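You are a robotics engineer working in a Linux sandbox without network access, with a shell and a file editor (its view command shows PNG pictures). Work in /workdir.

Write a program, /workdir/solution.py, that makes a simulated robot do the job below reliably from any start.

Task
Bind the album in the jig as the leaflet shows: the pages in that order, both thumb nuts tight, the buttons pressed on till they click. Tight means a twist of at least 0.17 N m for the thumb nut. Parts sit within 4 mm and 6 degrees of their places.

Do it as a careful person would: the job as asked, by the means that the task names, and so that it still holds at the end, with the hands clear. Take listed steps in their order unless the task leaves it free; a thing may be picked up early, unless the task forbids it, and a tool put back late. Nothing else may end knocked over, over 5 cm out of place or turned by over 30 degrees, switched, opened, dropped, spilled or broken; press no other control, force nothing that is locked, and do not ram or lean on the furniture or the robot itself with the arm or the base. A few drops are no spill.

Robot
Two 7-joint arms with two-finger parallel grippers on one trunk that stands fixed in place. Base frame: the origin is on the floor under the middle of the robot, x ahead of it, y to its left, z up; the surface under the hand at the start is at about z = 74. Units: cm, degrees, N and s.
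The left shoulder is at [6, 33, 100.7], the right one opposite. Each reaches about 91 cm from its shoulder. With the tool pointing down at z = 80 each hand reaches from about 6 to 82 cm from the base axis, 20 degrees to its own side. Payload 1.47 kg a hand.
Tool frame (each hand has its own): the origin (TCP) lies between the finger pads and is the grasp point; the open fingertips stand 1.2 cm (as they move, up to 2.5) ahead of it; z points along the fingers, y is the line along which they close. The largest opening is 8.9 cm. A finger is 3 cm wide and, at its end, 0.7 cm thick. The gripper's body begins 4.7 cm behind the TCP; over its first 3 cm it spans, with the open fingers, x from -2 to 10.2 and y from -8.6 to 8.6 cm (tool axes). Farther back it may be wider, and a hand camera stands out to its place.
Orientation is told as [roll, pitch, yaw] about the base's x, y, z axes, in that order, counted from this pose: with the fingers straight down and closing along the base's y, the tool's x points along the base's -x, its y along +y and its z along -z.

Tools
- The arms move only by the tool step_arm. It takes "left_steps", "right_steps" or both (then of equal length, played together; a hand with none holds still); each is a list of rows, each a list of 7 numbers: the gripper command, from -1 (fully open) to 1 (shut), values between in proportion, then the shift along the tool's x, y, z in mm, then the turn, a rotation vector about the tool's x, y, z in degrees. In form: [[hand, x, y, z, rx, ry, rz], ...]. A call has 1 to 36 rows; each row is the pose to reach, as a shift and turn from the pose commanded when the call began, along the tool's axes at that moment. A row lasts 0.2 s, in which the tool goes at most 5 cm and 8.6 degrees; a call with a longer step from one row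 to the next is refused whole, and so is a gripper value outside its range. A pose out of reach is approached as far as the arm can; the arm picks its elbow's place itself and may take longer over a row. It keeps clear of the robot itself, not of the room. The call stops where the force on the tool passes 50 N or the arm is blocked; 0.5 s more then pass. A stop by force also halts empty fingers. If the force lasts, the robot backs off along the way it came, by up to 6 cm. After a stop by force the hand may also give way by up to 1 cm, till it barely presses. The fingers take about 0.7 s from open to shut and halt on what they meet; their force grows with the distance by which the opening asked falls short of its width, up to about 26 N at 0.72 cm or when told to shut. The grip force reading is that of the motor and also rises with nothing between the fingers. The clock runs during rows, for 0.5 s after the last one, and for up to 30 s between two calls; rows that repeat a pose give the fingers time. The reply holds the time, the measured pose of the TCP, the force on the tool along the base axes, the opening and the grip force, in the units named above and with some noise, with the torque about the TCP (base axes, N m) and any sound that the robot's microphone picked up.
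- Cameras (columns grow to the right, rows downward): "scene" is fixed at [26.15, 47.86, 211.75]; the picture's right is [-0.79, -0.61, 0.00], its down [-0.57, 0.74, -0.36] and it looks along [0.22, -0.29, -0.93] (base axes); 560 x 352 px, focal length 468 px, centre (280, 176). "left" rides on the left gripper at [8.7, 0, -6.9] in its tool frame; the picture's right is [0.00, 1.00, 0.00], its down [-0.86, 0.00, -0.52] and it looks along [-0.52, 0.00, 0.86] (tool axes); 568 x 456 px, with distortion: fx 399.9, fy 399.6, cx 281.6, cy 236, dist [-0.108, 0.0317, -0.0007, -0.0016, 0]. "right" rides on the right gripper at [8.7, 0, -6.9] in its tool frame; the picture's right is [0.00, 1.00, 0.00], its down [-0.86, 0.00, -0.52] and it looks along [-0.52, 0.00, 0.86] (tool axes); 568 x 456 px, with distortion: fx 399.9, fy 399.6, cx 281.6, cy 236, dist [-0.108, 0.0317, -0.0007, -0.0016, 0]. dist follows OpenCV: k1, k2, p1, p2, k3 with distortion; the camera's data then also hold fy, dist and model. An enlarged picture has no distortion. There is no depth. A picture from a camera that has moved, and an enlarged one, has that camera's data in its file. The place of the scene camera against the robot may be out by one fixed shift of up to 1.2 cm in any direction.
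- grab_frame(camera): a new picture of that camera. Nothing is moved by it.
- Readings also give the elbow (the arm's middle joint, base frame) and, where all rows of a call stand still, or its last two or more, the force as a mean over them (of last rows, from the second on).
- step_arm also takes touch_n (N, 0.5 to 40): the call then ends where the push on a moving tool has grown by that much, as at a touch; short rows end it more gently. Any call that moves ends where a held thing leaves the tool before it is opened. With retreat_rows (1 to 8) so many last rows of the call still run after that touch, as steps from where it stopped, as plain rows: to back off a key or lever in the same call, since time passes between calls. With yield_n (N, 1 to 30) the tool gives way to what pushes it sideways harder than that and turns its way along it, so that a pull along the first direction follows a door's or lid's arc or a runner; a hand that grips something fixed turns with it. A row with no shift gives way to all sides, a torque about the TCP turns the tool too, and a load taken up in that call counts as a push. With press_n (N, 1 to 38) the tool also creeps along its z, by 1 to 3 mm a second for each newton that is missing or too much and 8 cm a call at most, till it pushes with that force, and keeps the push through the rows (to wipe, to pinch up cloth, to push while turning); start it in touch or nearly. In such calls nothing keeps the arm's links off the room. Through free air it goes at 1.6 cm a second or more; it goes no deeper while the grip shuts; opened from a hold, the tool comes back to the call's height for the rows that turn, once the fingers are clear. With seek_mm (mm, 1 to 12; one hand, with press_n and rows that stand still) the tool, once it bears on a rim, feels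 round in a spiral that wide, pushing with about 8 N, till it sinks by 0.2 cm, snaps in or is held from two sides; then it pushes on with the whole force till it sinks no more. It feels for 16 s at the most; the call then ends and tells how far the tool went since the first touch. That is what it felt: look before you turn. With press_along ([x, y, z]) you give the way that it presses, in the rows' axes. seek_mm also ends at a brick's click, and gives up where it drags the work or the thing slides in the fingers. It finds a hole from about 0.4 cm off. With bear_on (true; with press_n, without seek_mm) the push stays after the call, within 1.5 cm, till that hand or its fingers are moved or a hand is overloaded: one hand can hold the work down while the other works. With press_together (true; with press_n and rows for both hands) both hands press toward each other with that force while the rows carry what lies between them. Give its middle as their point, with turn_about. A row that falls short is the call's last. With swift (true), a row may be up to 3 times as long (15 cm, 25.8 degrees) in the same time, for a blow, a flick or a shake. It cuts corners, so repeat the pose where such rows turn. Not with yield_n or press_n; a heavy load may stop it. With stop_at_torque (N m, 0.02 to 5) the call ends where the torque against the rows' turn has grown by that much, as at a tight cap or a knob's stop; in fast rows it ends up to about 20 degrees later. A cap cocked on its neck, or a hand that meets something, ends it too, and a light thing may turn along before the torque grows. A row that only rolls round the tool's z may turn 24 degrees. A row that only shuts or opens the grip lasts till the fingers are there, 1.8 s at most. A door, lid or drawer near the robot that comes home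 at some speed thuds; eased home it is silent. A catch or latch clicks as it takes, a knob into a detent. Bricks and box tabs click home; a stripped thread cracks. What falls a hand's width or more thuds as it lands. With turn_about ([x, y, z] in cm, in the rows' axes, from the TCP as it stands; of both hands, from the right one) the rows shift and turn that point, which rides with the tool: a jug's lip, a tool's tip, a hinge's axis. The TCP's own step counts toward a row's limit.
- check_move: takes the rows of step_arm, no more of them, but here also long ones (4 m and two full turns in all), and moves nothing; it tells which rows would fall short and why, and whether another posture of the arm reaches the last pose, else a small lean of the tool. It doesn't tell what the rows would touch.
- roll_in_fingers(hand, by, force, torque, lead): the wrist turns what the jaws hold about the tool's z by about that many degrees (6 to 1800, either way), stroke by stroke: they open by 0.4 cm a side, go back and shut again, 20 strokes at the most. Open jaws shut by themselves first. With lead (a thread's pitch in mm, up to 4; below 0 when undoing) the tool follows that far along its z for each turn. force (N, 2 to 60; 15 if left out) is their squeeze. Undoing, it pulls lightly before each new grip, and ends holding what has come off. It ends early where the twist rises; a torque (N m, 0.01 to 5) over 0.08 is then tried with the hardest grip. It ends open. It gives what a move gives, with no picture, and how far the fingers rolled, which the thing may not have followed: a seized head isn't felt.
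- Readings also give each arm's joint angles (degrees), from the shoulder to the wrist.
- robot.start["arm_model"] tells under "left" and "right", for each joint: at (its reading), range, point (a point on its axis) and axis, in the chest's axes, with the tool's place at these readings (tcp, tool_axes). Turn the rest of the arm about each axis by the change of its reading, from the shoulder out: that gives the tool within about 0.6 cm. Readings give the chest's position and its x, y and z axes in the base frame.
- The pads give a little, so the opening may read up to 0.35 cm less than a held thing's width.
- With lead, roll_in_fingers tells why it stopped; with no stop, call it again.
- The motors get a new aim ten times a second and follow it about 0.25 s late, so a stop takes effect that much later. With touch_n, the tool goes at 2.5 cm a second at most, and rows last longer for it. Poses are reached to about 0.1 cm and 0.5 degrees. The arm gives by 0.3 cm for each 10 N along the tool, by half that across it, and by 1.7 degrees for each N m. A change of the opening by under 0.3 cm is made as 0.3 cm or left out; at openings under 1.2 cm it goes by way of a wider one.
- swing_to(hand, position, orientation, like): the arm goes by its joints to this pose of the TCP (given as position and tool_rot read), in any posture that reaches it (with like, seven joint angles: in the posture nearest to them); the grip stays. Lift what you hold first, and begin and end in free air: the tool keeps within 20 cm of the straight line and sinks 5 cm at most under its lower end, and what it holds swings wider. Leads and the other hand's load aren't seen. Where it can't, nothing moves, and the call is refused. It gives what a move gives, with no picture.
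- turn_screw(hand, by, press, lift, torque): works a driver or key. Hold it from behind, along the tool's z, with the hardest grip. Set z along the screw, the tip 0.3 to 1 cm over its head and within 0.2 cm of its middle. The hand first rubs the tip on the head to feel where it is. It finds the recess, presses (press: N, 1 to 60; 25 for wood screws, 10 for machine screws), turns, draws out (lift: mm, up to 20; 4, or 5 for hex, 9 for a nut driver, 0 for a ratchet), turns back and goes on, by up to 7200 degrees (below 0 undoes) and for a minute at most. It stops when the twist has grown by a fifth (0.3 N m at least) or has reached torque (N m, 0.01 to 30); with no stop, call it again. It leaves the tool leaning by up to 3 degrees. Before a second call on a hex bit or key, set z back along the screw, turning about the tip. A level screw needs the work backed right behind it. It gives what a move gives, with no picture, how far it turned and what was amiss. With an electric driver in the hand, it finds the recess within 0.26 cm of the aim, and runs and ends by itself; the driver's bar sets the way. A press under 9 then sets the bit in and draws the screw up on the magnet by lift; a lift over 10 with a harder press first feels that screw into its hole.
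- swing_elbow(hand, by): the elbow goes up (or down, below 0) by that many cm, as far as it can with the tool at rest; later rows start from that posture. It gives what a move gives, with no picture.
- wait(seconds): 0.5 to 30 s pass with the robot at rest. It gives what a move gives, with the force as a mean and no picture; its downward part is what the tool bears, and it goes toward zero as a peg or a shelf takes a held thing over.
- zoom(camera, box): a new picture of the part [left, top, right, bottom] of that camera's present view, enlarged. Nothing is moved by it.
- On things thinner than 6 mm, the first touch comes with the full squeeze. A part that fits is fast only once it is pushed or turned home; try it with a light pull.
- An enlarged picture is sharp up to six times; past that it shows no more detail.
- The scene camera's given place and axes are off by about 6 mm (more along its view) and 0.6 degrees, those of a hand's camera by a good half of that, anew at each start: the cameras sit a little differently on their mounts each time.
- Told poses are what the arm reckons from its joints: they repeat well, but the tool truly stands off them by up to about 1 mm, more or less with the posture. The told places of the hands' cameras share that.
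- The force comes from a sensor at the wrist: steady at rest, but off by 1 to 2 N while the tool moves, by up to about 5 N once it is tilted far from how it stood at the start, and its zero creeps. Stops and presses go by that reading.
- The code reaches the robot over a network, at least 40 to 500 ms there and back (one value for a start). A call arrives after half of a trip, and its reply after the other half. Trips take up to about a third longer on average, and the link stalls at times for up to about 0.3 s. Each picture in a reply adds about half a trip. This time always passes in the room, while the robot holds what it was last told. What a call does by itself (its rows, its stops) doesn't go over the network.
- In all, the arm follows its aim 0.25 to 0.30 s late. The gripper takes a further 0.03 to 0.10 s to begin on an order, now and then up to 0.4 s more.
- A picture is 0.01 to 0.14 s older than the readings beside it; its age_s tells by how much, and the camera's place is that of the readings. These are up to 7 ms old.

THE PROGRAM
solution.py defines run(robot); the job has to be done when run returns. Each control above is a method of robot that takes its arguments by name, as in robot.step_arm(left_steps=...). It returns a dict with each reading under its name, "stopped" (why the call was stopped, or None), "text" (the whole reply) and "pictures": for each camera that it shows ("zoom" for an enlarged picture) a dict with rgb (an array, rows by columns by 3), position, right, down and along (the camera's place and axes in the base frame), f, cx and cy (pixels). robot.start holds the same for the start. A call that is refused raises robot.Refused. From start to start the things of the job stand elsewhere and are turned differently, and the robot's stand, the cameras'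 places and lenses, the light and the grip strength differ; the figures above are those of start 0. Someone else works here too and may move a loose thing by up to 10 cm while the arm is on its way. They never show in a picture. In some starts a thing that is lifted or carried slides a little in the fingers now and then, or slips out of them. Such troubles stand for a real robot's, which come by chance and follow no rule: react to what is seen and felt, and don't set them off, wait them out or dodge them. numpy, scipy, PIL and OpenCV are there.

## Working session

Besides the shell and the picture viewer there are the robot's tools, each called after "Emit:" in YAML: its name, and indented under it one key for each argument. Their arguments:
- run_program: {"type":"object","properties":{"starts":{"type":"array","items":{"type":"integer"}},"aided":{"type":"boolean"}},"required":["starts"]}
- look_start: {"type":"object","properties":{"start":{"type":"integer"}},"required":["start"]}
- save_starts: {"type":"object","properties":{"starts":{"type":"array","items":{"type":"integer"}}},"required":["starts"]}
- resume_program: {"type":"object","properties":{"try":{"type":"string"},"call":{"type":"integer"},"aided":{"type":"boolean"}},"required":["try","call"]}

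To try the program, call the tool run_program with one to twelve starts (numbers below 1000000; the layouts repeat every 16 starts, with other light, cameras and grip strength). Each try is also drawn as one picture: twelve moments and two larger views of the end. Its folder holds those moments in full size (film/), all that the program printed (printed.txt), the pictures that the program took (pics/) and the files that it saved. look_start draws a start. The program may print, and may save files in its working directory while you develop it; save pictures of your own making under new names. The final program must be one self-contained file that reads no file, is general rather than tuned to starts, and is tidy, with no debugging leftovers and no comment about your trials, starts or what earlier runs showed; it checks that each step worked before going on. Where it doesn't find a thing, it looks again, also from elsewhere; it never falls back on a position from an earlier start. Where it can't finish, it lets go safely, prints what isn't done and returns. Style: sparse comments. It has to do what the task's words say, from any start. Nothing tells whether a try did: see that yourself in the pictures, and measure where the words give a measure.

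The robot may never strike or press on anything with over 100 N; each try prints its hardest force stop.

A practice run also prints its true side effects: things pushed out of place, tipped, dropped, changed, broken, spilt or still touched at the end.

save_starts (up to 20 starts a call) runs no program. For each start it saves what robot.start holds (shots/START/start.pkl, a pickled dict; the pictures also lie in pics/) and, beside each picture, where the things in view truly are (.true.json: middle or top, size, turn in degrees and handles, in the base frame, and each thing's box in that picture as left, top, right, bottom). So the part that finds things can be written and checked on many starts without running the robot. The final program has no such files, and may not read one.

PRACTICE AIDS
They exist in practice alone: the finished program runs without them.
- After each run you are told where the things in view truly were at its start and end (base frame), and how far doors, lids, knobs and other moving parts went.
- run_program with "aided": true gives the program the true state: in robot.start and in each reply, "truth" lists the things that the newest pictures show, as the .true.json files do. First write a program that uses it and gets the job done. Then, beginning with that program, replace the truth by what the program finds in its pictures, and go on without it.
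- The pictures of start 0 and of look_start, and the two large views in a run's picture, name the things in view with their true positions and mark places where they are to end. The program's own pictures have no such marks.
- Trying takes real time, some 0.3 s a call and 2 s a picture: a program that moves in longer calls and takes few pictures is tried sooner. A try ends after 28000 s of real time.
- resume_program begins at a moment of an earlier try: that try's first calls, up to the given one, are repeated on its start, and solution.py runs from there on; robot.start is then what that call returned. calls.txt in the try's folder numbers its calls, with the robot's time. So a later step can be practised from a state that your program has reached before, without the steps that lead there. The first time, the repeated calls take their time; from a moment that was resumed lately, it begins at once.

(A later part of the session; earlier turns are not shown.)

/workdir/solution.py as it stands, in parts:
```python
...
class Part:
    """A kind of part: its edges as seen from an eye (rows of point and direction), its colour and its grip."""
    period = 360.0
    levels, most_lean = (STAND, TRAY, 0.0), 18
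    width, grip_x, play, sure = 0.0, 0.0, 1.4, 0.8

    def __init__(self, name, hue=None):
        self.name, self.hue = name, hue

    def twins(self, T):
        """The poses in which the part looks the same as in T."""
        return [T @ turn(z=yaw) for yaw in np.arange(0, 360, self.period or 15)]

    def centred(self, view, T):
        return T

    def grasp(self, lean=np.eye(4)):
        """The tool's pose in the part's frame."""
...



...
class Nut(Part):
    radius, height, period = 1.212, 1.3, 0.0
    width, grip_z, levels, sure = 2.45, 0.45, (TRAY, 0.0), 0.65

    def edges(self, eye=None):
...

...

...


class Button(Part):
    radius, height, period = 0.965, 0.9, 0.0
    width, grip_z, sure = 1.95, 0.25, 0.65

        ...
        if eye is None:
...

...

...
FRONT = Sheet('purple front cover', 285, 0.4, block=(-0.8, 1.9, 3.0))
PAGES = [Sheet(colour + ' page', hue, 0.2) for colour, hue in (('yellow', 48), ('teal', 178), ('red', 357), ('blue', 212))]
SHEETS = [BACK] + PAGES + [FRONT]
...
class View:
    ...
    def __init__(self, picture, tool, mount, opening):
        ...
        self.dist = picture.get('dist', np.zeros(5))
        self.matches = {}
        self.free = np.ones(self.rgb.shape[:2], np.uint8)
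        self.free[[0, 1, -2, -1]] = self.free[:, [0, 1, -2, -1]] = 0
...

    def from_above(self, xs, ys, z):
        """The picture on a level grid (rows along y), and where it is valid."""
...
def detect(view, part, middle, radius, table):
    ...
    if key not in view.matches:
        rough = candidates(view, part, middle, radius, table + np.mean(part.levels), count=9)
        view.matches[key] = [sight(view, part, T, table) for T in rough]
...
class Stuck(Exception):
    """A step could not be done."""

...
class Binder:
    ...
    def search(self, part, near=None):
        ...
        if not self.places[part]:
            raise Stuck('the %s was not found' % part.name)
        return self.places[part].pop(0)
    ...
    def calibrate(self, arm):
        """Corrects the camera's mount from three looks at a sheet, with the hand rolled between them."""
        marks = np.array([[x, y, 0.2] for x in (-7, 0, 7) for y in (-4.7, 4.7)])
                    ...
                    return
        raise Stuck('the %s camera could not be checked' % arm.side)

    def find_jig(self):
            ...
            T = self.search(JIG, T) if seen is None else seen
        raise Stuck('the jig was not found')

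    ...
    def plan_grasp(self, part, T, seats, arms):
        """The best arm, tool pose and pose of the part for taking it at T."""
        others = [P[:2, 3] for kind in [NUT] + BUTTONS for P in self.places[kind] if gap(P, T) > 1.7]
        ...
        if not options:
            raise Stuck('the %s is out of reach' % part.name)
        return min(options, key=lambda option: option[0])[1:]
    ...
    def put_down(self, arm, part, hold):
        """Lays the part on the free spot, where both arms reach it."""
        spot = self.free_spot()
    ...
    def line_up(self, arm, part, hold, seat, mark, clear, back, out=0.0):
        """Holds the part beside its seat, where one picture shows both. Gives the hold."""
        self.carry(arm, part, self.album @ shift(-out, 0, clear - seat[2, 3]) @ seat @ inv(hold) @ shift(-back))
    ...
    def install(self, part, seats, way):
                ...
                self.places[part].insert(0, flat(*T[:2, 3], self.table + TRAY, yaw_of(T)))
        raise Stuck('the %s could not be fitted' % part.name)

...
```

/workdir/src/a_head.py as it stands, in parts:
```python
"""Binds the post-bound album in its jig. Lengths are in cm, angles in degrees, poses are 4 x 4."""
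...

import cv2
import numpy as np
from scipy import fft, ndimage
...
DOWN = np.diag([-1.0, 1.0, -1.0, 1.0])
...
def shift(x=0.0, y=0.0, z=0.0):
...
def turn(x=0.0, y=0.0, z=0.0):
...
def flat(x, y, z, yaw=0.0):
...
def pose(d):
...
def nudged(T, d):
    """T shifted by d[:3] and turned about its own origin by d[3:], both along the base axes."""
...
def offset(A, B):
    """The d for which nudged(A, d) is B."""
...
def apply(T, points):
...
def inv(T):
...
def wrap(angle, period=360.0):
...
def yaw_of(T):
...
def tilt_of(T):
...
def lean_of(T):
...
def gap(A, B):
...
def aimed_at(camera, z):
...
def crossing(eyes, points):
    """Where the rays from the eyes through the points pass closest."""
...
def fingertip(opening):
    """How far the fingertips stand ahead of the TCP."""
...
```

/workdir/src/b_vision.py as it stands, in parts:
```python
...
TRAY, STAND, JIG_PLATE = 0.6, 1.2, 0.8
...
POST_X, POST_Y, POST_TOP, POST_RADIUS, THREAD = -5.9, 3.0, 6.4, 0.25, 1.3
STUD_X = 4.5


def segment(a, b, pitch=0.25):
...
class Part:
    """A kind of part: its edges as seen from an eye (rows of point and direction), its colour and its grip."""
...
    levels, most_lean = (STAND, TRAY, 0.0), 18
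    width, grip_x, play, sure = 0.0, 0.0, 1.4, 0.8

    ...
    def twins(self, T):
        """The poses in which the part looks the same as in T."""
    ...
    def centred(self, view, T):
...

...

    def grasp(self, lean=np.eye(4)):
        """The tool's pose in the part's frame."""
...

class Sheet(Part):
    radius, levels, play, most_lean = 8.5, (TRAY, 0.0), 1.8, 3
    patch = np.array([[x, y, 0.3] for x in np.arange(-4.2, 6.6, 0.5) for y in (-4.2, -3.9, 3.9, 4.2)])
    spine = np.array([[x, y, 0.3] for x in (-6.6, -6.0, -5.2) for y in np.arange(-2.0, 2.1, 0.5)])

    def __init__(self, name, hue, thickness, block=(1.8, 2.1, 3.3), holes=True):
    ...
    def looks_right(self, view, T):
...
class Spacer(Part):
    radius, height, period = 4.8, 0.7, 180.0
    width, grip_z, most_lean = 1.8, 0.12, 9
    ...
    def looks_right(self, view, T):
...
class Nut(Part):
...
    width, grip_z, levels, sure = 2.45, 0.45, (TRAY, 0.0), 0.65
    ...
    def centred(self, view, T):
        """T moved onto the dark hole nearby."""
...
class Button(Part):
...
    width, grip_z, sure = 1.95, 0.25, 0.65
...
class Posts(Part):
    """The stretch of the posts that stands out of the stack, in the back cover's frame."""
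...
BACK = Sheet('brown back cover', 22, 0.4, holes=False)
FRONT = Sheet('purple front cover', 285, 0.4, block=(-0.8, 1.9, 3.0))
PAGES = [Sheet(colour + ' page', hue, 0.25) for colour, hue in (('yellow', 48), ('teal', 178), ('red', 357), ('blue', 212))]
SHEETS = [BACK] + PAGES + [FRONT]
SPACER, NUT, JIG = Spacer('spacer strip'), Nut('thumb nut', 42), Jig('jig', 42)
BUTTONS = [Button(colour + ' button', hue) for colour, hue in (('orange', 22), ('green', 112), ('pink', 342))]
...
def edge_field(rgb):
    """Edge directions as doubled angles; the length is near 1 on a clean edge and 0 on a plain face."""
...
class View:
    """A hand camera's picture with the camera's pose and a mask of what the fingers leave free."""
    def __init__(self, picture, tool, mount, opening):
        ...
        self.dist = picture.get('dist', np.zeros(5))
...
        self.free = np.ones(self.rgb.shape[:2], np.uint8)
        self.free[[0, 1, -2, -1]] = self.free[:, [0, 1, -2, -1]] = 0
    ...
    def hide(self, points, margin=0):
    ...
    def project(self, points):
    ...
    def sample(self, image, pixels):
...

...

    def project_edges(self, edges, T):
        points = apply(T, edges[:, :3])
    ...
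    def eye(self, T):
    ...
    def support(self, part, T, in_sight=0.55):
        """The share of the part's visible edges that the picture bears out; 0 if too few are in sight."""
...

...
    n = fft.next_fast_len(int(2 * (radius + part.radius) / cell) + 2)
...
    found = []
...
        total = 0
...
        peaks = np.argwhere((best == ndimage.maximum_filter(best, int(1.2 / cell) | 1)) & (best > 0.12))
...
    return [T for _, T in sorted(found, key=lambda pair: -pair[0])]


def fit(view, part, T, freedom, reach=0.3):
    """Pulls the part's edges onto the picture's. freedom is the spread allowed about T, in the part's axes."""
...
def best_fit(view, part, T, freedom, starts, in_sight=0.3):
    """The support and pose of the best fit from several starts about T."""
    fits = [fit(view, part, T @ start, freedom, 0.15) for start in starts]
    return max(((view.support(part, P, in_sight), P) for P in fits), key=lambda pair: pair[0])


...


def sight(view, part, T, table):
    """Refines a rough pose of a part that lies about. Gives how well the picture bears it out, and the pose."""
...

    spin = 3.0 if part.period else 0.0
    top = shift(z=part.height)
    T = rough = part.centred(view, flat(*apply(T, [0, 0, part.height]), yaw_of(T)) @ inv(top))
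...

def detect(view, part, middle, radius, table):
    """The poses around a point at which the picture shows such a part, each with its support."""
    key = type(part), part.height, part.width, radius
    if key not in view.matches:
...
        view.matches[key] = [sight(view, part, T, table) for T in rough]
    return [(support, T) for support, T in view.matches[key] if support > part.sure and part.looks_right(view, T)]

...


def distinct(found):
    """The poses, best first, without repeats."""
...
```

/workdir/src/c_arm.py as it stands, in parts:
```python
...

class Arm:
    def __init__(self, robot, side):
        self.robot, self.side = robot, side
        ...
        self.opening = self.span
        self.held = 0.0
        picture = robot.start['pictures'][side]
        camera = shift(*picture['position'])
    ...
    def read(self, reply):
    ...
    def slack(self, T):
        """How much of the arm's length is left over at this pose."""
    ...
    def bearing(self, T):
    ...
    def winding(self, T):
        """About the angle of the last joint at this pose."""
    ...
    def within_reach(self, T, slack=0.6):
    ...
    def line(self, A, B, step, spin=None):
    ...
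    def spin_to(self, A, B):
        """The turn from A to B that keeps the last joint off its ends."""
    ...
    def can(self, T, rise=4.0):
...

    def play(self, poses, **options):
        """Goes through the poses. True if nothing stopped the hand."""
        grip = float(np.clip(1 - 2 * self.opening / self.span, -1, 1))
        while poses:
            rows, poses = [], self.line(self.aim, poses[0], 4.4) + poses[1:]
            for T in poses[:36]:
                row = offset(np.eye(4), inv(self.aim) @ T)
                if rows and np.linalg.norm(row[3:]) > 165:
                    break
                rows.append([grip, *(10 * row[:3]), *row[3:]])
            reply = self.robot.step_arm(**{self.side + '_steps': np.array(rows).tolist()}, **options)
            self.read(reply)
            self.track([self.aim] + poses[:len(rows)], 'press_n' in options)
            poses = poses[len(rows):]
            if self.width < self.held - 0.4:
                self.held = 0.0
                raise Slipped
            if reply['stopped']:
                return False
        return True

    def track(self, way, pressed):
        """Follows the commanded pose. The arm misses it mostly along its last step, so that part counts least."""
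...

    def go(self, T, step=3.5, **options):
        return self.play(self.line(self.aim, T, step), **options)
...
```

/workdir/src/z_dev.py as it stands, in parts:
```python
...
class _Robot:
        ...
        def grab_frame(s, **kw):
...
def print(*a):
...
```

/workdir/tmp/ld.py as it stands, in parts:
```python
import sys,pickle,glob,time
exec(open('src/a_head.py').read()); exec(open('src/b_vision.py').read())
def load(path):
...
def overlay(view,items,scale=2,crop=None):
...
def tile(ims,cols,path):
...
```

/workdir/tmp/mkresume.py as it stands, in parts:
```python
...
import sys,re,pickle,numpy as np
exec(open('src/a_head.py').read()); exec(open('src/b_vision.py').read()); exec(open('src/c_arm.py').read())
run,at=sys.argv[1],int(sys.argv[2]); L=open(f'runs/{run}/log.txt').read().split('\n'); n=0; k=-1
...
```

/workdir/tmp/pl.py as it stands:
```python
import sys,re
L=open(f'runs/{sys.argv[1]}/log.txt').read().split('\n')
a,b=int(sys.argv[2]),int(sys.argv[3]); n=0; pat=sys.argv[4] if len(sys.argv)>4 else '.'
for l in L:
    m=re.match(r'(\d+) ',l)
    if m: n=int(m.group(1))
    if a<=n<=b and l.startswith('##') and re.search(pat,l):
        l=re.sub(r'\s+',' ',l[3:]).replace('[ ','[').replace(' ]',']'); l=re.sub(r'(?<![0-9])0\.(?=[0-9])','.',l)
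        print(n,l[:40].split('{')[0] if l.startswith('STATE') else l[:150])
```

```bash
cd /workdir && python3 - <<'E'
s=open('src/b_vision.py').read()
a=s.index("    def from_above("); b=s.index("    def project_edges(")
s=s[:a]+'''    def square_on(self, plane, steps):
        """The picture on a square grid in this plane (rows along y), and where it is valid."""
        pixels = self.project(apply(plane, np.stack([*np.meshgrid(steps, steps), np.zeros((len(steps),) * 2)], -1)))
        scale = (steps[1] - steps[0]) * self.focal[0] / (self.camera[2, 3] - plane[2, 3])
        blur = round(0.3 * scale, 1) if scale > 1.5 else 0
        if blur not in self.blurred:
            self.blurred[blur] = cv2.GaussianBlur(self.rgb, (0, 0), blur)
        return self.sample(self.blurred[blur], pixels), cv2.erode(self.sample(self.free, pixels), np.ones((5, 5), np.uint8))

'''+s[b:]
s=s.replace("self.matches = {}\n","self.matches, self.blurred = {}, {0: self.rgb}\n")
a=s.index("def candidates("); b=s.index("def fit(")
s=s[:a]+'''def candidates(view, part, planes, radius, cell, count):
    """The poses in these planes, round their origins, at which the part's top edges match the picture best."""
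    n = fft.next_fast_len(int(2 * (radius + part.radius) / cell) + 2)
    steps = (np.arange(n) - n // 2) * cell
    edges, yaws = part.edges(), np.arange(0, max(part.period, 1), 3.0)
    levels = np.unique(edges[:, 2])
    templates = np.zeros((len(yaws), len(levels), n, n), np.complex64)
    for template, spin in zip(templates, np.exp(1j * np.radians(yaws))):
        p, t = (edges[:, 0] + 1j * edges[:, 1]) * spin / cell, (edges[:, 3] + 1j * edges[:, 4]) * spin
        np.add.at(template, (np.searchsorted(levels, edges[:, 2]), np.rint(p.imag).astype(int), np.rint(p.real).astype(int)), -t * t)
    templates = fft.fft2(templates, overwrite_x=True).conj()
    found = []
    for plane in planes:
        total = 0
        for k, level in enumerate(levels):
            image, valid = view.square_on(plane @ shift(z=level), steps)
            total = total + templates[:, k] * fft.fft2((edge_field(image) * valid).astype(np.complex64))
        scores = fft.ifft2(total, overwrite_x=True).real
        best = scores.max(0) / len(edges) * (np.hypot(*np.meshgrid(steps, steps)) <= radius)
        peaks = np.argwhere((best == ndimage.maximum_filter(best, int(1.2 / cell) | 1)) & (best > 0.12))
        for i, j in sorted(map(tuple, peaks), key=lambda at: -best[at])[:count]:
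            found.append((best[i, j], plane @ flat(steps[j], steps[i], 0, yaws[scores[:, i, j].argmax()])))
    return [T for _, T in sorted(found, key=lambda pair: -pair[0])]


'''+s[b:]
s=s.replace("rough = candidates(view, part, middle, radius, table + np.mean(part.levels), count=9)","rough = candidates(view, part, [shift(*middle, table + np.mean(part.levels))], radius, part.cell, 9)")
s=s.replace("    period = 360.0\n","    period, cell = 360.0, 0.2\n").replace("radius, height, period = 1.212, 1.3, 0.0","radius, height, period, cell = 1.212, 1.3, 0.0, 0.1").replace("radius, height, period = 0.965, 0.9, 0.0","radius, height, period, cell = 0.965, 0.9, 0.0, 0.1")
s=s.replace("hue, 0.2) for colour","hue, 0.25) for colour")
s=s.replace('''def distinct(''','''def hunt(view, part, middle, table):
    """Like detect, for a fallen part: it may lie at any height and lean."""
    planes = [shift(*middle, table + z) for z in np.arange(0, 6.6, 0.6)]
    if part.period:
        leans = [turn(tilt * np.cos(a), tilt * np.sin(a)) for tilt in (12, 24, 36) for a in np.radians(range(0, 360, 720 // tilt))]
        planes += [shift(*middle, table + z) @ lean for lean in leans for z in np.arange(-1, 7.1, 1.0)]
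    rough = candidates(view, part, planes, 8, 1.5 * part.cell, 4)
    likely = (T for T in rough if -0.8 < part.lowest(T) - table < 6 and part.looks_right(view, T))
    found = [settle(view, part, T) for T in islice(likely, 25)]
    return [(support, T) for support, T in found if support > part.sure - 0.1 and part.looks_right(view, T)]


def distinct(''')
s=s.replace('''def sight(''','''def settle(view, part, T):
    """The support and pose of a fit that leaves height and lean free."""
    for reach in (0.6, 0.4, 0.2):
        T = fit(view, part, T, [0.5, 0.5, 0.6, 6, 6, 3] if part.period else [0.3, 0.3, 0.4, 1, 1, 0], reach)
    return view.support(part, T, 0.4), T


def sight(''')
s=s.replace('''    def grasp(self''','''    def lowest(self, T):
        return apply(T, self.edges()[:, :3] * [1, 1, 0])[:, 2].min()

    def grasp(self''')
open('src/b_vision.py','w').write(s)
s=open('src/a_head.py').read()
s=s.replace("import cv2\n","from itertools import islice\n\nimport cv2\n")
open('src/a_head.py','w').write(s)
E
cat > tmp/t7.py <<'E'
exec(open('tmp/ld.py').read())
np.set_printoptions(precision=2,suppress=True)
ims=[]
for run,idx,part,mid in (('013_start7',(62,63),PAGES[3],(50.5,5.7)),('015_start2',(-14,-13),PAGES[3],(57.3,-2.3)),('013_start0',(38,),SPACER,(66,33)),('015_start12',(73,),NUT,(60,6.5))):
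    V,truth=load(f'runs/{run}/data.pkl')
    for i in idx:
        v=V[i]; t=time.time(); f=sorted(hunt(v,part,np.array(mid),74.0),key=lambda p:-p[0])
        print(run,i,v.tag,'%.1fs'%(time.time()-t),len(f),[(round(q,2),apply(T,[0,0,part.height/2]).round(1).tolist(),round(yaw_of(T)),round(tilt_of(T))) for q,T in f[:1]+f[-1:]])
        print('    truth',[(t['centre'],t['yaw'],t['tilt']) for t in v.raw['truth'] if part.name.split()[0] in t['name'] and np.hypot(*(np.array(t['centre'][:2])-mid))<6])
        ims.append(overlay(v,[(part,T) for q,T in f[:1]],1))
tile(ims,3,'tmp/a.png')
E
python3 tmp/t7.py
```

```text
013_start7 62 overlook<search 18.6s 9 [(0.87, [51.3, 5.9, 78.3], 160, 34), (0.87, [51.3, 5.9, 78.3], 160, 34)]
    truth [([51.3, 5.9, 78.2], 160.0, 33)]
013_start7 63 overlook<search 17.5s 9 [(0.88, [51.3, 5.9, 78.3], 160, 33), (0.88, [51.3, 5.9, 78.3], 160, 33)]
    truth [([51.3, 5.9, 78.2], 160.0, 33)]
015_start2 -14 overlook<search 18.0s 25 [(0.92, [56.8, -2.5, 79.0], -88, 1), (0.92, [56.8, -2.5, 79.0], -88, 1)]
    truth [([56.8, -2.5, 79.1], -88.0, 1)]
015_start2 -13 overlook<search 17.6s 25 [(0.92, [56.9, -2.5, 79.0], -88, 0), (0.92, [56.9, -2.5, 79.0], -88, 0)]
    truth [([56.8, -2.5, 79.1], -88.0, 1)]
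013_start0 38 take<install 6.3s 21 [(0.95, [69.4, 30.5, 75.1], 90, 7), (0.73, [59.5, 33.1, 74.0], 92, 24)]
    truth [([60.2, 32.8, 75.5], 0.0, 0), ([69.4, 30.5, 75.2], 0.0, 3)]
015_start12 73 check_seated<screw_on 0.8s 12 [(0.81, [62.1, 8.2, 80.4], 0, 2), (0.76, [58.0, -2.7, 77.1], 0, 2)]
    truth [([62.1, 8.2, 80.6], -42.0, 179)]
```

```bash
cd /workdir && python3 - <<'E'
exec(open('tmp/ld.py').read())
np.set_printoptions(precision=2,suppress=True)
V,truth=load('runs/016_start12/data.pkl')
for t in V[-1].raw['truth']: print([v for k,v in t.items()])
for v in V[3:7]: print([(t['centre'],t['yaw']) for t in v.raw['truth'] if 'nut' in t['name']][:1], v.tool[2,3])
V,truth=load('runs/015_start12/data.pkl')
print({t['name']:(t['size'],t['foot_top_z']) for t in truth})
for i in (85,89,95): print([(t['name'][:6],t['foot_top_z'],t['tilt']) for t in V[i].raw['truth'] if t['centre'][2]>79.5 and 'leaf' not in t['name']])
E
grep -A3 "press_n" runs/015_start12/log.txt | grep -v "TEXT\|##" | cut -c1-220; python3 tmp/pl.py 015_start12 0 250 "seated|sank.*True" | cut -c1-70 | paste - - 
```

```text
['binding jig', [66.0, 9.5, 74.7], [18.4, 13.8, 1.5], -1.0, 0, [74.0, 75.5]]
['brown back cover', [66.0, 9.6, 78.0], [14.0, 9.4, 6.4], -1.0, 0, [74.8, 81.2]]
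['spacer strip', [60.1, 9.7, 79.3], [1.8, 9.4, 0.7], -1.0, 0, [79.0, 79.7]]
['yellow album page', [66.0, 9.6, 76.4], [14.0, 9.4, 0.9], -1.0, 0, [75.9, 76.8]]
['spacer strip', [60.1, 9.7, 78.4], [1.8, 9.4, 0.7], -1.0, 0, [78.0, 78.7]]
['teal album page', [66.0, 9.6, 77.3], [14.0, 9.4, 0.9], -1.0, 0, [76.8, 77.8]]
['spacer strip', [60.1, 9.7, 77.4], [1.8, 9.4, 0.7], -1.0, 0, [77.1, 77.8]]
['red album page', [66.0, 9.6, 78.2], [14.0, 9.4, 0.9], -1.0, 0, [77.8, 78.7]]
['spacer strip', [60.1, 9.6, 76.5], [1.8, 9.4, 0.7], -1.0, 0, [76.1, 76.8]]
['blue album page', [66.0, 9.6, 79.2], [14.0, 9.4, 0.9], -1.0, 0, [78.7, 79.6]]
['spacer strip', [60.1, 9.6, 75.5], [1.8, 9.4, 0.7], -1.0, 0, [75.2, 75.9]]
['purple front cover', [66.0, 9.6, 80.2], [14.0, 9.4, 1.1], -1.0, 0, [79.7, 80.8]]
['thumb nut', [60.1, 6.6, 80.7], [2.5, 2.5, 1.3], 3.0, 0, [80.1, 81.4]]
['thumb nut', [56.7, -4.0, 74.9], [2.5, 2.5, 1.3], 172.0, 25, [73.6, 76.1]]
['pink snap button', [67.0, -8.5, 75.6], [2.0, 1.9, 0.9], 90.0, 0, [75.2, 76.1]]
['green snap button', [62.0, -8.5, 75.6], [2.0, 1.9, 0.9], 90.0, 0, [75.2, 76.1]]
[([60.1, 6.6, 81.3], 58.0)] 83.69
[([60.1, 6.6, 81.2], 58.0)] 83.58
[([60.1, 6.7, 80.9], 88.0)] 83.39
[([60.1, 6.6, 80.7], 3.0)] 83.35
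{'binding jig': ([18.4, 13.8, 1.5], [74.0, 75.5]), 'brown back cover': ([14.0, 9.4, 6.4], [74.6, 81.0]), 'spacer strip': ([1.8, 9.4, 0.7], [75.2, 75.9]), 'yellow album page': ([14.0, 9.4, 0.9], [74.6, 75.5]), 'teal album page': ([14.0, 9.4, 0.9], [74.6, 75.5]), 'red album page': ([14.0, 9.4, 0.9], [74.6, 75.5]), 'blue album page': ([14.0, 9.4, 0.9], [74.6, 75.5]), 'purple front cover': ([14.0, 9.4, 1.1], [74.6, 75.7]), 'thumb nut': ([2.5, 2.5, 1.3], [73.6, 76.1]), 'pink snap button': ([2.0, 1.9, 0.9], [75.2, 76.1]), 'green snap button': ([2.0, 1.9, 0.9], [75.2, 76.1])}
[('purple', [79.4, 80.7], 1), ('thumb ', [80.0, 81.3], 179)]
[('purple', [79.4, 80.7], 1), ('thumb ', [80.0, 81.3], 179), ('green ', [79.9, 80.8], 1)]
[('purple', [79.4, 80.7], 1), ('thumb ', [80.0, 81.3], 179), ('pink s', [79.9, 80.8], 1), ('green ', [79.9, 80.8], 1)]
310 t=711 step_arm l {'press_n': 20} n=10 [70.66, 6.12, 82.54] [-0.1, -1.1, 89.7] w=1.92 F=[-5.7, 1.7, 20.1] M=[0.11, 0.26, 0.03] J=[-136, -69, 127, 48, 48, 80, -84] stop=None
     {'heard': 'snap', 'stops so far': 2}
--
325 t=739 step_arm l {'press_n': 20} n=10 [70.73, 9.6, 82.51] [0.1, 11.4, 89.4] w=2.00 F=[-6.7, 3.7, 19.9] M=[0.17, 0.45, -0.15] J=[-137, -62, 129, 64, 57, 74, -97] stop=None
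     {'heard': 'snap', 'stops so far': 2}
--
353 t=798 step_arm l {'press_n': 20} n=10 [70.78, 12.27, 82.54] [-0.1, 4.6, 88.2] w=1.92 F=[-8.4, 2.2, 19.6] M=[0.1, 0.36, -0.06] J=[-133, -66, 119, 63, 59, 78, -99] stop=None
     {'heard': 'snap', 'hardest press of base, trunk or arm so far': '49 N', 'stops so far': 3}
43  sank to [-.02 .01 .02 -.2 -.09 .12] True [.1 0. .9]	46 seated [-.06 -.03 0. .04 -.13 .08] .87
59  sank to [-.03 .04 .05 .11 -0. .03] True [.2 -.3 .5]	62 seated [-.06 .01 .02 -.41 -.19 .06] .83
77  sank to [-.03 -.02 .09 -.1 -.05 -.39] True [.5 -.1 .8]	80 seated [-.06 0. .12 -0. .39 -.34] .88
93  sank to [0. -.01 -.04 -.03 -.2 -.22] True [.3 .1 .7]	96 seated [-.05 -.08 -.01 -.3 .31 -.45] .82
111  sank to [-.03 -.07 .12 .05 .13 -.05] True [0. .2 .7]	114 seated [-.06 -.01 .12 .04 .36 -.08] .9
127  sank to [.02 -.04 .08 .08 -.01 .08] True [.2 -.3 .9]	130 seated [.03 -.1 .19 -.6 .4 -.29] .85
145  sank to [0. -.07 .13 .11 .1 .13] True [.3 .4 .6]	148 seated [-.04 -.05 .12 -.04 .46 .06] .9
161  sank to [.01 .01 .1 0. -.3 .01] True [.4 .7 .6]	164 seated [0. -.01 .14 -.42 .5 .14] .84
174  sank to [.01 -.01 .02 -.2 .1 -.2] True [-.1 -.3 0.]	191  sank to [0. .04 .16 -.02 .2 -.25] True [-.1 .4 .6]
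194 seated [-.05 .02 .22 0. .48 -.21] .88	207  sank to [.04 -0. .14 -.07 -0. .1] True [0. .4 .5]
210 seated [.03 -.01 .18 -.41 .21 .09] .88	224  sank to [.02 .02 0. -.2 -0. .1] True [-.2 -.3 -.1]
241  sank to [.03 .03 .13 .03 .39 -.14] True [.2 .4 .8]	244 seated [-.01 .06 .02 -.08 .86 -.15] .89
```

```bash
cd /workdir && cp -r src src_old1 && python3 - <<'E'
s=open('src/c_arm.py').read()
s=s.replace('''class Arm:
''','''class Blocked(Exception):
    """The hand did not get where it was sent."""


class Arm:
''')
s=s.replace("        self.held = 0.0\n        picture","        self.held, self.hold = 0.0, None\n        picture")
a=s.index("    def play(self"); b=s.index("    def track(")
s=s[:a]+'''    def play(self, poses, **options):
        """Goes through the poses. True if nothing stopped the hand."""
        grip = float(np.clip(1 - 2 * self.opening / self.span, -1, 1))
        while poses:
            rows, poses = [], self.line(self.aim, poses[0], 4.4) + poses[1:]
            for T in poses[:36]:
                row = offset(np.eye(4), inv(self.aim) @ T)
                if rows and np.linalg.norm(row[3:]) > 165:
                    break
                rows.append([grip, *(10 * row[:3]), *row[3:]])
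            reply = self.read(self.robot.step_arm(**{self.side + '_steps': np.array(rows).tolist()}, **options))
            self.track([self.aim] + poses[:len(rows)], 'press_n' in options)
            poses = poses[len(rows):]
            if self.width < self.held - 0.4:
                self.held = 0.0
                raise Slipped
            if reply['stopped']:
                return False
        return True

'''+s[b:]
a=s.index("    def go(self")
s=s[:a]+'''    def arrive(self, poses):
        self.play(poses)
        if np.any(np.abs(offset(poses[-1], self.pose)) > [0.6, 0.6, 0.6, 3, 3, 3]):
            raise Blocked('the %s arm was held up' % self.side)

    def sink(self, T, end, wary, touch=3.0):
        """Goes down over T to the height end above it or to a touch, slowly at the wary heights.
        Gives the height reached."""
        height, poses = self.aim[2, 3] - T[2, 3], []
        while height > end or not poses:
            height = max(end, height - (0.15 if any(-0.3 < height - z < 0.6 for z in wary) else 0.45))
            poses.append(shift(z=height) @ T)
        self.play(self.line(self.aim, poses[0], 0.5) + poses[1:], touch_n=touch)
        return self.pose[2, 3] - T[2, 3]

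    def hover(self, T, height):
        """Comes to this height over T from straight above."""
        top = shift(z=height + 0.8) @ T
        self.arrive(self.line(self.aim, top, 1.2) + self.line(top, shift(z=height) @ T, 0.27))

    def rise(self, height):
        self.play(self.line(self.aim, self.within_reach(shift(z=height) @ self.aim, 0.2), 1.0 if self.held else 2.2))

    def set_opening(self, opening):
        self.opening, self.held = min(opening, self.span), 0.0
        self.play([self.aim])

    def travel(self, T, floor):
        """Up, across and down to T. floor(pose) is the least height of the TCP on the way."""
        way = [self.aim] + self.line(self.aim, T, 3.5, self.spin_to(self.aim, T))
        floors = ndimage.grey_dilation([floor(P) for P in way], structure=-2.5 * np.abs(np.arange(-3, 4)))
        way = [self.within_reach(shift(z=max(0, z - P[2, 3])) @ P, 0.3) for P, z in zip(way, floors)]
        self.arrive([P for A, B in zip([self.aim] + way, way + [T]) for P in self.line(A, B, 4.4)])

    def swing(self, T):
        """Goes by the joints, if it can, into the posture with the elbow upright: left alone it drifts outwards."""
        like = [-np.sign(self.shoulder[1]) * self.bearing(T), 0, 0, 110, 0, 70, self.sense * self.winding(T)]
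        angles = Rotation.from_matrix((T @ DOWN)[:3, :3]).as_euler('xyz', degrees=True)
        with suppress(self.robot.Refused):
            self.read(self.robot.swing_to(hand=self.side, position=T[:3, 3].tolist(), orientation=angles.tolist(),
                                          like=[float(angle) for angle in like]))
            self.aim = self.pose

    def roll(self, by):
        """Screws down what is between the fingers. Gives why it stopped, if it did."""
        self.held = 0.0
        reply = self.read(self.robot.roll_in_fingers(hand=self.side, by=by, torque=TWIST, lead=PITCH))
        self.aim, self.opening = self.pose, self.width
        return reply['stopped']

    def look(self):
        picture = self.robot.grab_frame(camera=self.side)['pictures'][self.side]
        return View(picture, self.pose, self.mount, self.width)
'''
open('src/c_arm.py','w').write(s)

s=open('src/a_head.py').read()
s=s.replace("from itertools import islice","from contextlib import suppress\nfrom itertools import islice")
open('src/a_head.py','w').write(s)

s=open('src/b_vision.py').read()
s=s.replace("STUD_X = 4.5\n","STUD_X = 4.5\nPITCH, TWIST = 1.0, 0.25\n")
s=s.replace("width, grip_x, play, sure = 0.0, 0.0, 1.4, 0.8","width, grip_x, play, sure = 0.0, 0.0, 1.0, 0.8")
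s=s.replace("@ DOWN\n\n\n\nclass Sheet","@ DOWN\n\n\nclass Sheet")
s=s.replace("""    spin = 3.0 if part.period else 0.0
    top =""","""    if T[2, 3] - table > 1.8 or (part.period and tilt_of(T) > 10):
        return settle(view, part, part.centred(view, T))
    spin = 3.0 if part.period else 0.0
    top =""")
open('src/b_vision.py','w').write(s)
E
cat > src/d_task.py <<'E'


# The job

SURVEY = [(62, 6), (62, 34), (62, -20)]
WIDER = [(66, 46), (66, 20), (66, -6), (66, -32), (46, 46), (46, 20), (46, -6), (46, -32), (34, 6)]
LOOSE = [0.5, 0.5, 0.5, 5, 5, 5]


def leaflet():
    """The parts in their order, each with the poses that it may take in the back cover's frame."""
    steps, z = [(BACK, [np.eye(4)])], BACK.thickness
    for sheet in PAGES + [FRONT]:
        steps += [(SPACER, [flat(POST_X, 0, z, yaw) for yaw in (90, -90)]), (sheet, [shift(z=z + SPACER.height)])]
        z += SPACER.height + sheet.thickness
    steps += [(NUT, [flat(POST_X, y, z, yaw) for yaw in range(0, 360, 30)]) for y in (-POST_Y, POST_Y)]
    return steps + [(button, [flat(STUD_X, y, z, yaw) for yaw in (90, -90)]) for button, y in zip(BUTTONS, (-3, 0, 3))]


def seats_in_reach(arm, album, part, seats):
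    return [seat for seat in seats if arm.can(album @ seat @ part.grasp(), POST_TOP + 2 - seat[2, 3])]


class Stuck(Exception):
    """A step could not be done."""


class Amiss(Exception):
    """This try has failed: the part has to be put down or looked for, and taken anew."""


class Binder:
    def __init__(self, robot):
        self.robot = robot
        self.arms = [Arm(robot, side) for side in ('left', 'right')]
        self.arm = None
        self.table = 74.0
        self.places, self.fitted = {}, []
        # The back cover's place: as first measured, and as the last close look showed it.
        self.anchor = self.album = None
        self.adrift = False
        self.begin(None, [np.eye(4)])

    def begin(self, part, seats):
        self.part, self.seats, self.stack = part, seats, seats[0][2, 3]
        self.spot, self.bumps = None, []

    # Getting about

    def transfer(self, arm, T):
        T, high = arm.within_reach(T, 0.3), self.table + 16
        if gap(arm.aim, T) > 8 or abs(arm.joints[2]) > 45:
            if arm.aim[2, 3] < high - 0.5:
                arm.rise(high - arm.aim[2, 3])
            arm.swing(arm.within_reach(shift(z=max(0, high - T[2, 3])) @ T, 1.0))
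        arm.travel(T, lambda P: self.table + 11)

    def park(self, arm):
        self.transfer(arm, flat(38, 42 * np.sign(arm.shoulder[1]), self.table + 22, 180) @ DOWN)

    def move(self, arm, T):
        """Brings an empty hand to T, with the other one out of the way."""
        for other in self.arms:
            if other is not arm and self.arm in (None, other):
                self.park(other)
        self.arm = arm
        self.transfer(arm, T)

    def skyline(self, T, radius):
        """How high things may stand within this radius of T."""
        x, y = np.abs(apply(inv(self.anchor), T[:3, 3])[:2] - [[0, 0], [POST_X, 0]]).T
        if self.stack and np.hypot(x[1], max(0, y[1] - POST_Y)) < radius + 1.5:
            return JIG_PLATE + POST_TOP + 0.2
        if np.hypot(max(0, x[0] - 7), max(0, y[0] - 4.7)) < radius:
            return max(2.1, JIG_PLATE + self.stack + 0.9)
        return 2.1

    def carry(self, T):
        """Keeps the held part just over whatever is on its way."""
        def floor(P):
            hang = P[2, 3] - self.part.lowest(P @ self.arm.hold)
            return self.table + self.skyline(P, max(self.part.radius, 3) + 1) + 0.8 + hang

        self.arm.travel(self.arm.within_reach(T, 0.3), floor)

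    # Finding things

    def overlook(self, point, yaw=180):
        arm = self.arms[int(point[1] < 0)]
        T = flat(*point, self.table + 24, yaw) @ DOWN @ turn(y=14)
        arm.opening = arm.span
        self.move(arm, shift(*(point - aimed_at(T @ arm.mount, self.table))) @ T)
        return arm.look()

    def survey(self):
        views = [self.overlook(np.array(point)) for point in SURVEY]
        for part in [JIG, SPACER, NUT] + SHEETS + BUTTONS:
            self.places[part] = distinct([match for view in views for match in detect(view, part, 24, self.table)])

    def unclaimed(self, part, matches):
        """Leaves out the parts of this kind that are known to lie elsewhere or are fitted."""
        known = self.places[part] + [T for kind, T in self.fitted if kind is part is NUT]
        return [T for T in distinct(matches) if all(gap(T, P) > 1.7 for P in known)]

    def search(self, part, near):
        """Looks round the place where the part was last, and then over the whole table."""
        for yaw in (180, 120, 240) if near is not None else ():
            view = self.overlook(near[:2, 3], yaw)
            found = (self.unclaimed(part, detect(view, part, 24, self.table))
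                     or self.unclaimed(part, hunt(view, part, near[:2, 3], self.table))[:1])
            if found:
                return min(found, key=lambda T: gap(T, near))
        if self.places[part]:
            return self.places[part].pop(0)
        for point in SURVEY + WIDER:
            found = self.unclaimed(part, detect(self.overlook(np.array(point)), part, 24, self.table))
            if found:
                return found[0]
        raise Stuck('the %s was not found' % part.name)

    def recognise(self, view, part, T):
        """The part's pose if this picture shows it at T or close by."""
        support, seen = sight(view, part, T, self.table)
        if support > part.sure - 0.1 * (tilt_of(seen) > 10) and part.looks_right(view, seen):
            return seen
        return min(self.unclaimed(part, detect(view, part, 14, self.table)), key=lambda P: gap(P, T), default=None)

    # Getting ready

    def free_spot(self):
        return flat(self.anchor[0, 3] - 21, self.anchor[1, 3], self.table, 180)

    def feel_table(self, arm):
        arm.opening = 2.0
        T = shift(z=fingertip(arm.opening)) @ self.free_spot() @ DOWN
        self.move(arm, shift(z=1.2) @ T)
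        if not arm.play(arm.line(arm.aim, shift(z=-1.2) @ T, 0.1), touch_n=2):
            self.table = arm.pose[2, 3] - fingertip(arm.width)

    def calibrate(self, arm):
        """Corrects the camera's mount from three looks at a sheet, with the hand rolled between them."""
        def misfit(p):
            for view in views:
                view.camera = view.tool @ nudged(arm.mount, p[:6])
            points = apply(flat(*p[6:8], self.table + TRAY, p[8]), marks)
            return np.r_[np.ravel([view.project(points) - seen for view, seen in zip(views, pixels)]), p[:6] / 0.4]

        marks = np.array([[x, y, 0.25] for x in (-7, 0, 7) for y in (-4.7, 4.7)])
        sheets = [(part, T) for part in SHEETS[1:] for T in self.places[part][:1]]
        arm.opening = arm.span
        for part, T in 2 * sorted(sheets, key=lambda sheet: -arm.slack(sheet[1] @ DOWN))[:2]:
            views, pixels = [], []
            for roll in (120, 0, -120):
                self.move(arm, flat(*T[:2, 3], self.table + 12, arm.bearing(T) + 180 + roll) @ DOWN)
                views.append(arm.look())
                support, seen = sight(views[-1], part, T, self.table)
                if support < 0.5:
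                    break
                pixels.append(views[-1].project(apply(fit(views[-1], part, seen, LOOSE), marks)))
            else:
                result = least_squares(misfit, np.r_[np.zeros(6), T[:2, 3], yaw_of(T)])
                if np.abs(result.fun).max() < 2.5:
                    arm.mount = nudged(arm.mount, result.x[:6])
                    return
        raise Stuck('the %s camera could not be checked' % arm.side)

    def find_jig(self):
        arm, T = self.arms[0], self.anchor
        for _ in range(3):
            arm.opening = arm.span
            self.move(arm, flat(*T[:2, 3], self.table + 17, arm.bearing(T) + 180) @ DOWN @ shift(-4) @ turn(y=14))
            seen = self.recognise(arm.look(), JIG, flat(*T[:2, 3], self.table, yaw_of(T)))
            if seen is not None and gap(seen, T) < 3:
                seen = max(JIG.twins(seen), key=lambda P: P[:2, 0] @ self.anchor[:2, 0])
                self.anchor = self.album = flat(*seen[:2, 3], self.table + JIG_PLATE, yaw_of(seen))
                self.adrift = False
                return
            T = self.search(JIG, None) if seen is None else seen
        raise Stuck('the jig was not found')

    def awkwardness(self, album):
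        """Grows with the steps that an arm can't reach, and with the spine lying away from the robot."""
        able = [sum(bool(seats_in_reach(arm, album, *step)) for arm in self.arms) for step in leaflet()]
        return sum((100, 1, 0)[count] for count in able) - 6 * album[0, 0]

    def prepare(self):
        self.survey()
        self.anchor = min(JIG.twins(self.search(JIG, None) @ shift(z=JIG_PLATE)), key=self.awkwardness)
        self.places[JIG] = []
        for arm in self.arms[::-1]:
            self.feel_table(arm)
            self.calibrate(arm)
        self.find_jig()

    # Taking and putting down

    def fingers(self, T):
        return apply(T, [[0, side * (self.part.width / 2 + 1), 0] for side in (-1, 1)])[:, :2]

    def plan_grasp(self, T, arms):
        """The best arm, tool pose and pose of the part for taking it at T."""
        part, options = self.part, []
        others = [P for kind in [NUT] + BUTTONS for P in self.places[kind]] + [P for kind, P in self.fitted if not kind.period]
        others = [P[:2, 3] for P in others] + self.bumps
        for arm in arms:
            detour = 0 if seats_in_reach(arm, self.anchor, part, self.seats) else 20
            for twin in part.twins(T):
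                middle, tilt = apply(twin, [0, 0, part.height / 2]), lean_of(twin)
                crowding = sum(max(0, 3.2 - np.linalg.norm(finger - P)) for finger in self.fingers(twin) for P in others)
                outward = turn(z=arm.bearing(T) - yaw_of(twin))[:3, 0]
                # A long part that leans is followed as far as the arm can; the hand leans to reach further.
                for follow, lean in product((1, 0.6, 0.3) if part.period and tilt_of(T) > 8 else (0,),
                                            range(0, part.most_lean + 1, 3)):
                    base = shift(*middle) @ turn(*follow * tilt) @ turn(z=yaw_of(twin))
                    base = base @ shift(z=0.015 * (1 - follow) * tilt_of(T) - part.height / 2)
                    tool = base @ part.grasp(turn(lean * outward[1], -lean * outward[0]))
                    if arm.can(tool):
                        askew = lean * (1 + abs(outward[1])) + (1 - follow) * np.degrees(abs(twin[2, 1]))
                        cost = max(detour, 25 * (lean > 0)) + askew + 5 * crowding + abs(arm.winding(tool)) / 60
                        options.append((cost + 30 * (0 < follow < 1), arm, tool, twin))
                        break
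        if not options:
            raise Stuck('the %s is out of reach' % part.name)
        return min(options, key=lambda option: option[0])[1:]

    def approach(self):
        """Looks at the part from high and low over it. Gives both views with the poses seen in them,
        or nothing if the part lies so differently that the hand has to come anew."""
        part, looks = self.part, []
        arm, tool, _ = self.plan_grasp(self.spot, self.arms)
        for low in (False, True):
            if low:
                arm.opening = min(arm.span, part.width + (0.5 if self.bumps else part.play))
                arm.travel(shift(z=3) @ tool, lambda P, z=arm.aim[2, 3]: z - 0.1)
            else:
                arm.opening = arm.span
                height = max(7, self.table + 11 - tool[2, 3])
                self.move(arm, shift(z=height) @ tool @ shift(0 if part.period else -4))
            view = arm.look()
            seen = self.recognise(view, part, self.spot)
            if seen is None:
                raise Amiss
            moved, self.spot = gap(seen, self.spot), seen
            best, better, _ = self.plan_grasp(seen, [arm] if low else self.arms)
            if moved > 1.5 or best is not arm or (low and part.period and np.abs(offset(tool, better)[3:]).max() > 15):
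                return None
            tool = better
            looks.append((view, seen))
        return looks

    def take(self):
        """Grips the part. False if it was hard to get at, so that it sits badly in the fingers."""
        part, looks = self.part, None
        for _ in range(4):
            looks = looks or self.approach()
        if not looks:
            raise Amiss
        arm, (view, T), level = self.arm, looks[1], True
        if not part.period:
            tops = [apply(seen, [0, 0, part.height]) for _, seen in looks]
            T = shift(*(crossing([view.camera[:3, 3] for view, _ in looks], tops) - tops[1])) @ T
            z = self.table + min(part.levels, key=lambda z: abs(self.table + z - T[2, 3]))
            level = tilt_of(T) < 8 and abs(T[2, 3] - z) < 0.3
            if level:
                T = fit(view, part, flat(*T[:2, 3], z, yaw_of(T)), [0.3, 0.3, 0, 0, 0, 0])
        _, tool, T = self.plan_grasp(T, [arm])
        if np.abs(offset(arm.aim, tool)[3:]).max() > 3:
            arm.travel(shift(z=3) @ tool, lambda P: 0)
        height = arm.sink(tool, 0.0, [0.0])
        if height < part.height - part.grip_z - 0.2:
            arm.set_opening(part.width - 0.9)
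            if abs(arm.width - part.width) < 0.3:
                arm.held, arm.hold = arm.width, inv(arm.pose) @ T
                arm.hold[1, 3] = 0
                askew = tilt_of(part.grasp() @ arm.hold)
                return askew < 8 if part.period else level and askew < 2 and height < 0.25
            arm.set_opening(part.width + part.play)
        self.bumps += list(self.fingers(T))
        arm.rise(4)
        raise Amiss

    def release(self):
        self.spot = self.arm.pose @ self.arm.hold
        self.arm.set_opening(self.part.width + 1.0)
        self.arm.rise(6.5)

    def put_down(self):
        """Lays the part on the free spot, where both arms reach it."""
        tool = self.free_spot() @ self.part.grasp()
        tool = shift(z=self.table - self.part.lowest(tool @ self.arm.hold)) @ tool
        self.carry(shift(z=2.5) @ tool)
        self.arm.sink(tool, -0.6, [0.3, 0.0], 2.5)
        self.release()
        self.spot, self.bumps = flat(*self.spot[:2, 3], self.table, yaw_of(self.spot)), []

    # Fitting things

    def over_seat(self, seat):
        """The tool's pose with the held part on this seat."""
        return self.album @ seat @ inv(self.arm.hold)

    def look_at_load(self):
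        """Measures how the part sits in the fingers. Gives the view, with the part masked out."""
        arm, part, view = self.arm, self.part, self.arm.look()
        freedom = [0.3, 0.1, 0.2, 1 if part.radius > 5 else 0.05, 2, 1] if part.period else [0.3, 0.1, 0.02, 0, 0, 0]
        T = view.tool @ arm.hold
        support, seen = best_fit(view, part, T, freedom, [np.eye(4)], 0.3)
        if support < 0.75:
            slides = [pose([x, 0, z, 0, pitch * bool(part.period), 0])
                      for x in (0, -0.5, 0.5, -1, 1) for z in (0, -0.3) for pitch in (0, -5, 5, -10, 10)]
            support, seen = best_fit(view, part, T, freedom, slides, 0.3)
        if support < 0.55:
            raise Amiss
        arm.hold = inv(view.tool) @ seen
        if tilt_of(part.grasp() @ arm.hold) > 8 or (not part.period and abs(arm.hold[0, 3]) > 0.17):
            raise Amiss
        view.hide(apply(seen, part.edges(view.eye(seen))[:, :3]), 4)
        return view

    def find_album(self, view, mark, base, freedom):
        """Measures the album by a mark that has the pose base in it."""
        starts = [shift(x, y) for x in (0, -0.2, 0.2) for y in (0, -0.2, 0.2)]
        support, T = best_fit(view, mark, self.anchor @ base, freedom, starts, 0.02)
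        if support < 0.45:
            self.adrift = True
            raise Amiss
        self.album = T @ inv(base)

    def find_posts(self, view, foot):
        sides = (np.sign(self.seats[0][1, 3]),) if self.part is NUT else (-1, 1)
        self.find_album(view, Posts(foot, sides), np.eye(4), [0.3, 0.3, 0.03, 0, 0, len(sides) - 1])

    def peek(self, seat, height, back, out=0.0):
        """Holds the part beside its seat, where one picture shows both."""
        self.carry(self.album @ shift(-out, 0, height) @ seat @ inv(self.arm.hold) @ shift(-back))
        return self.look_at_load()

    def on_seat(self, T, across, height):
        miss = offset(self.album @ self.seats[0], T)
        turned = self.part.period and max(tilt_of(T), abs(wrap(yaw_of(T) - yaw_of(self.album @ self.seats[0]), self.part.period)))
        return np.hypot(*miss[:2]) < across and abs(miss[2]) < height and turned < (1.5 if self.part is BACK else 4)

    def seated(self, T):
        return self.on_seat(T, 0.35, 0.25 if self.part is BACK else 0.5)

    def check(self, seat):
        """Lets go and looks whether the part sits where it belongs."""
        self.release()
        part, view = self.part, self.arm.look()
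        freedom = [0.5, 0.5, 0.3, 2, 2, 2] if part.period else [0.3, 0.3, 0.03, 0, 0, 0]
        support, self.spot = best_fit(view, part, self.album @ seat, freedom, [np.eye(4)], 0.3)
        if support < 0.55 or not self.seated(self.spot):
            raise Amiss

    def lay_back(self, seat):
        self.find_album(self.peek(seat, 4.5, 0.2), JIG, shift(z=-JIG_PLATE), [0.3, 0.3, 0.03, 0, 0, 1])
        self.arm.hover(self.over_seat(seat), 1.1)
        self.arm.sink(self.over_seat(seat), -0.2, [0.5, 0.0], 4)
        self.check(seat)

    def pass_tips(self, seat, back, out=0.0):
        """Brings the part's holes over the posts and a little way down them."""
        arm, tips = self.arm, POST_TOP - self.stack
        for _ in range(3):
            self.find_posts(self.peek(seat, tips + 1.5, back, out), self.stack - SPACER.height * (self.part is BACK))
            arm.hover(self.over_seat(seat), tips + 0.5)
            if arm.sink(self.over_seat(seat), tips - 0.9, [tips, tips - 0.5 * (self.part is NUT)]) < tips - 0.28:
                return
            arm.rise(1)
        raise Amiss

    def thread(self, seat):
        arm, part = self.arm, self.part
        self.pass_tips(seat, *((3.5, 3.0) if part is SPACER else (7.8 - part.grip_x + POST_X,)))
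        for attempt in range(4):
            if attempt or part is not SPACER:
                view = self.look_at_load()
                holes = apply(inv(self.album) @ arm.pose @ arm.hold, [0 if part is SPACER else POST_X, 0, 0])[2]
                if holes > POST_TOP - 0.25:
                    raise Amiss
                if holes + part.thickness < POST_TOP - 0.3:
                    self.find_posts(view, holes + part.thickness)
            if arm.sink(self.over_seat(seat), -0.2, [POST_TOP - THREAD - self.stack, 0.0]) < 0.2:
                break
            arm.rise(0.3)
        self.check(seat)

    def screw_on(self, seat):
        arm = self.arm
        if not self.on_seat(arm.pose @ arm.hold, 0.4, 1.0):
            self.pass_tips(seat, 5.0)
        stopped = None
        for _ in range(6):
            if not stopped and (arm.pose @ arm.hold)[2, 3] > (self.album @ seat)[2, 3] - 0.3:
                stopped = arm.roll(1800)
        self.check(seat)
        if 'torque' not in (stopped or ''):
            raise Amiss

    def press_on(self, seat):
        arm = self.arm
        if not self.on_seat(arm.pose @ arm.hold, 0.4, 1.0):
            self.find_album(self.peek(seat, 2.5, 4), FRONT, shift(z=self.stack - FRONT.thickness), [0.3, 0.3, 0.1, 1, 1, 1])
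            arm.hover(self.over_seat(seat), 1.0)
            arm.sink(self.over_seat(seat), -0.2, [0.4, 0.1])
        for options in ({'press_n': 20}, {'press_n': 30, 'seek_mm': 4}):
            arm.play([arm.aim] * 10, **options)
            if re.search('snap|click', str(arm.reply.get('heard'))):
                break
        self.check(seat)

    def fit_part(self):
        neat = self.take()
        arm, part = self.arm, self.part
        seats = seats_in_reach(arm, self.anchor, part, self.seats)
        started = not part.period and self.on_seat(arm.pose @ arm.hold, 0.4, 1.0)
        if not started:
            arm.rise(1.5)
            if not (neat and seats):
                raise Amiss
        seat = min(seats or self.seats, key=lambda seat: abs(arm.winding(self.anchor @ seat @ DOWN)))
        way = {BACK: self.lay_back, NUT: self.screw_on}.get(part, self.press_on if part in BUTTONS else self.thread)
        way(seat)

    def install(self, part, seats):
        """Tries until the part is on one of its seats."""
        self.begin(part, seats)
        for _ in range(10):
            try:
                if self.arm.held:
                    self.put_down()
                    if self.adrift:
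                        self.find_jig()
                else:
                    self.spot = self.search(part, self.spot)
                if not (part.period and self.seated(self.spot)):
                    self.fit_part()
            except Slipped:
                self.spot = self.arm.pose @ self.arm.hold
            except (Amiss, Blocked):
                continue
            else:
                if part is BACK:
                    self.anchor = self.album = flat(*self.spot[:2, 3], self.anchor[2, 3], yaw_of(self.spot))
                self.fitted.append((part, self.anchor @ seats[0]))
                return
        raise Stuck('the %s could not be fitted' % part.name)

    def clear_off(self):
        if self.arm is not None:
            with suppress(Slipped, Blocked, self.robot.Refused):
                if self.arm.held:
                    self.put_down()
            with suppress(Slipped, Blocked, self.robot.Refused):
                if self.arm.held:
                    self.arm.sink(self.arm.aim, self.table + 2 - self.arm.aim[2, 3], [])
                    self.release()
                self.park(self.arm)


def run(robot):
    binder, steps = Binder(robot), leaflet()
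    try:
        binder.prepare()
        for step in steps:
            binder.install(*step)
    except (Stuck, Blocked, robot.Refused) as reason:
        print('Stopped: %s. Not fitted: %s.' % (reason, ', '.join(part.name for part, _ in steps[len(binder.fitted):])))
    binder.clear_off()
E
python3 - <<'E'
s=open('/workdir/src/d_task.py').read()
s=s.replace(", self.stack - SPACER.height * (self.part is BACK))",", self.stack)")
open('/workdir/src/d_task.py','w').write(s)
s=open('/workdir/src/a_head.py').read()
s=s.replace("from contextlib import suppress\nfrom itertools import islice","import re\nfrom contextlib import suppress\nfrom itertools import islice, product")
open('/workdir/src/a_head.py','w').write(s)
s=open('/workdir/src/b_vision.py').read()
s=s.replace("radius, height, period = 4.8, 0.7, 180.0","radius, height, thickness, period = 4.8, 0.7, 0.7, 180.0")
s=s.replace('''def detect(view, part, middle, radius, table):
    """The poses around a point at which the picture shows such a part, each with its support."""
    key = type(part), part.height, part.width, radius
    if key not in view.matches:
        rough = candidates(view, part, [shift(*middle, table + np.mean(part.levels))], radius, part.cell, 9)
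''','''def detect(view, part, radius, table):
    """The poses round the picture's middle at which it shows such a part, each with its support."""
    key = type(part), part.height, part.width, radius
    if key not in view.matches:
        plane = shift(*aimed_at(view.camera, table), table + np.mean(part.levels))
        rough = candidates(view, part, [plane], radius, part.cell, 9)
''')
s=s.replace('''    fits = [fit(view, part, T @ start, freedom, 0.15) for start in starts]
''','''    fits = [fit(view, part, fit(view, part, T @ start, freedom, 0.2), freedom, 0.1) for start in starts]
''')
open('/workdir/src/b_vision.py','w').write(s)
E
sed -n '/^class Posts/,/^BACK/p' src/b_vision.py | head -8
```

```text
class Posts(Part):
    """The stretch of the posts that stands out of the stack, in the back cover's frame."""

    def __init__(self, foot, sides=(-1, 1)):
        super().__init__('posts', 42)
        self.foot, self.sides = min(foot, POST_TOP - 0.2), sides

    def edges(self, eye):
```

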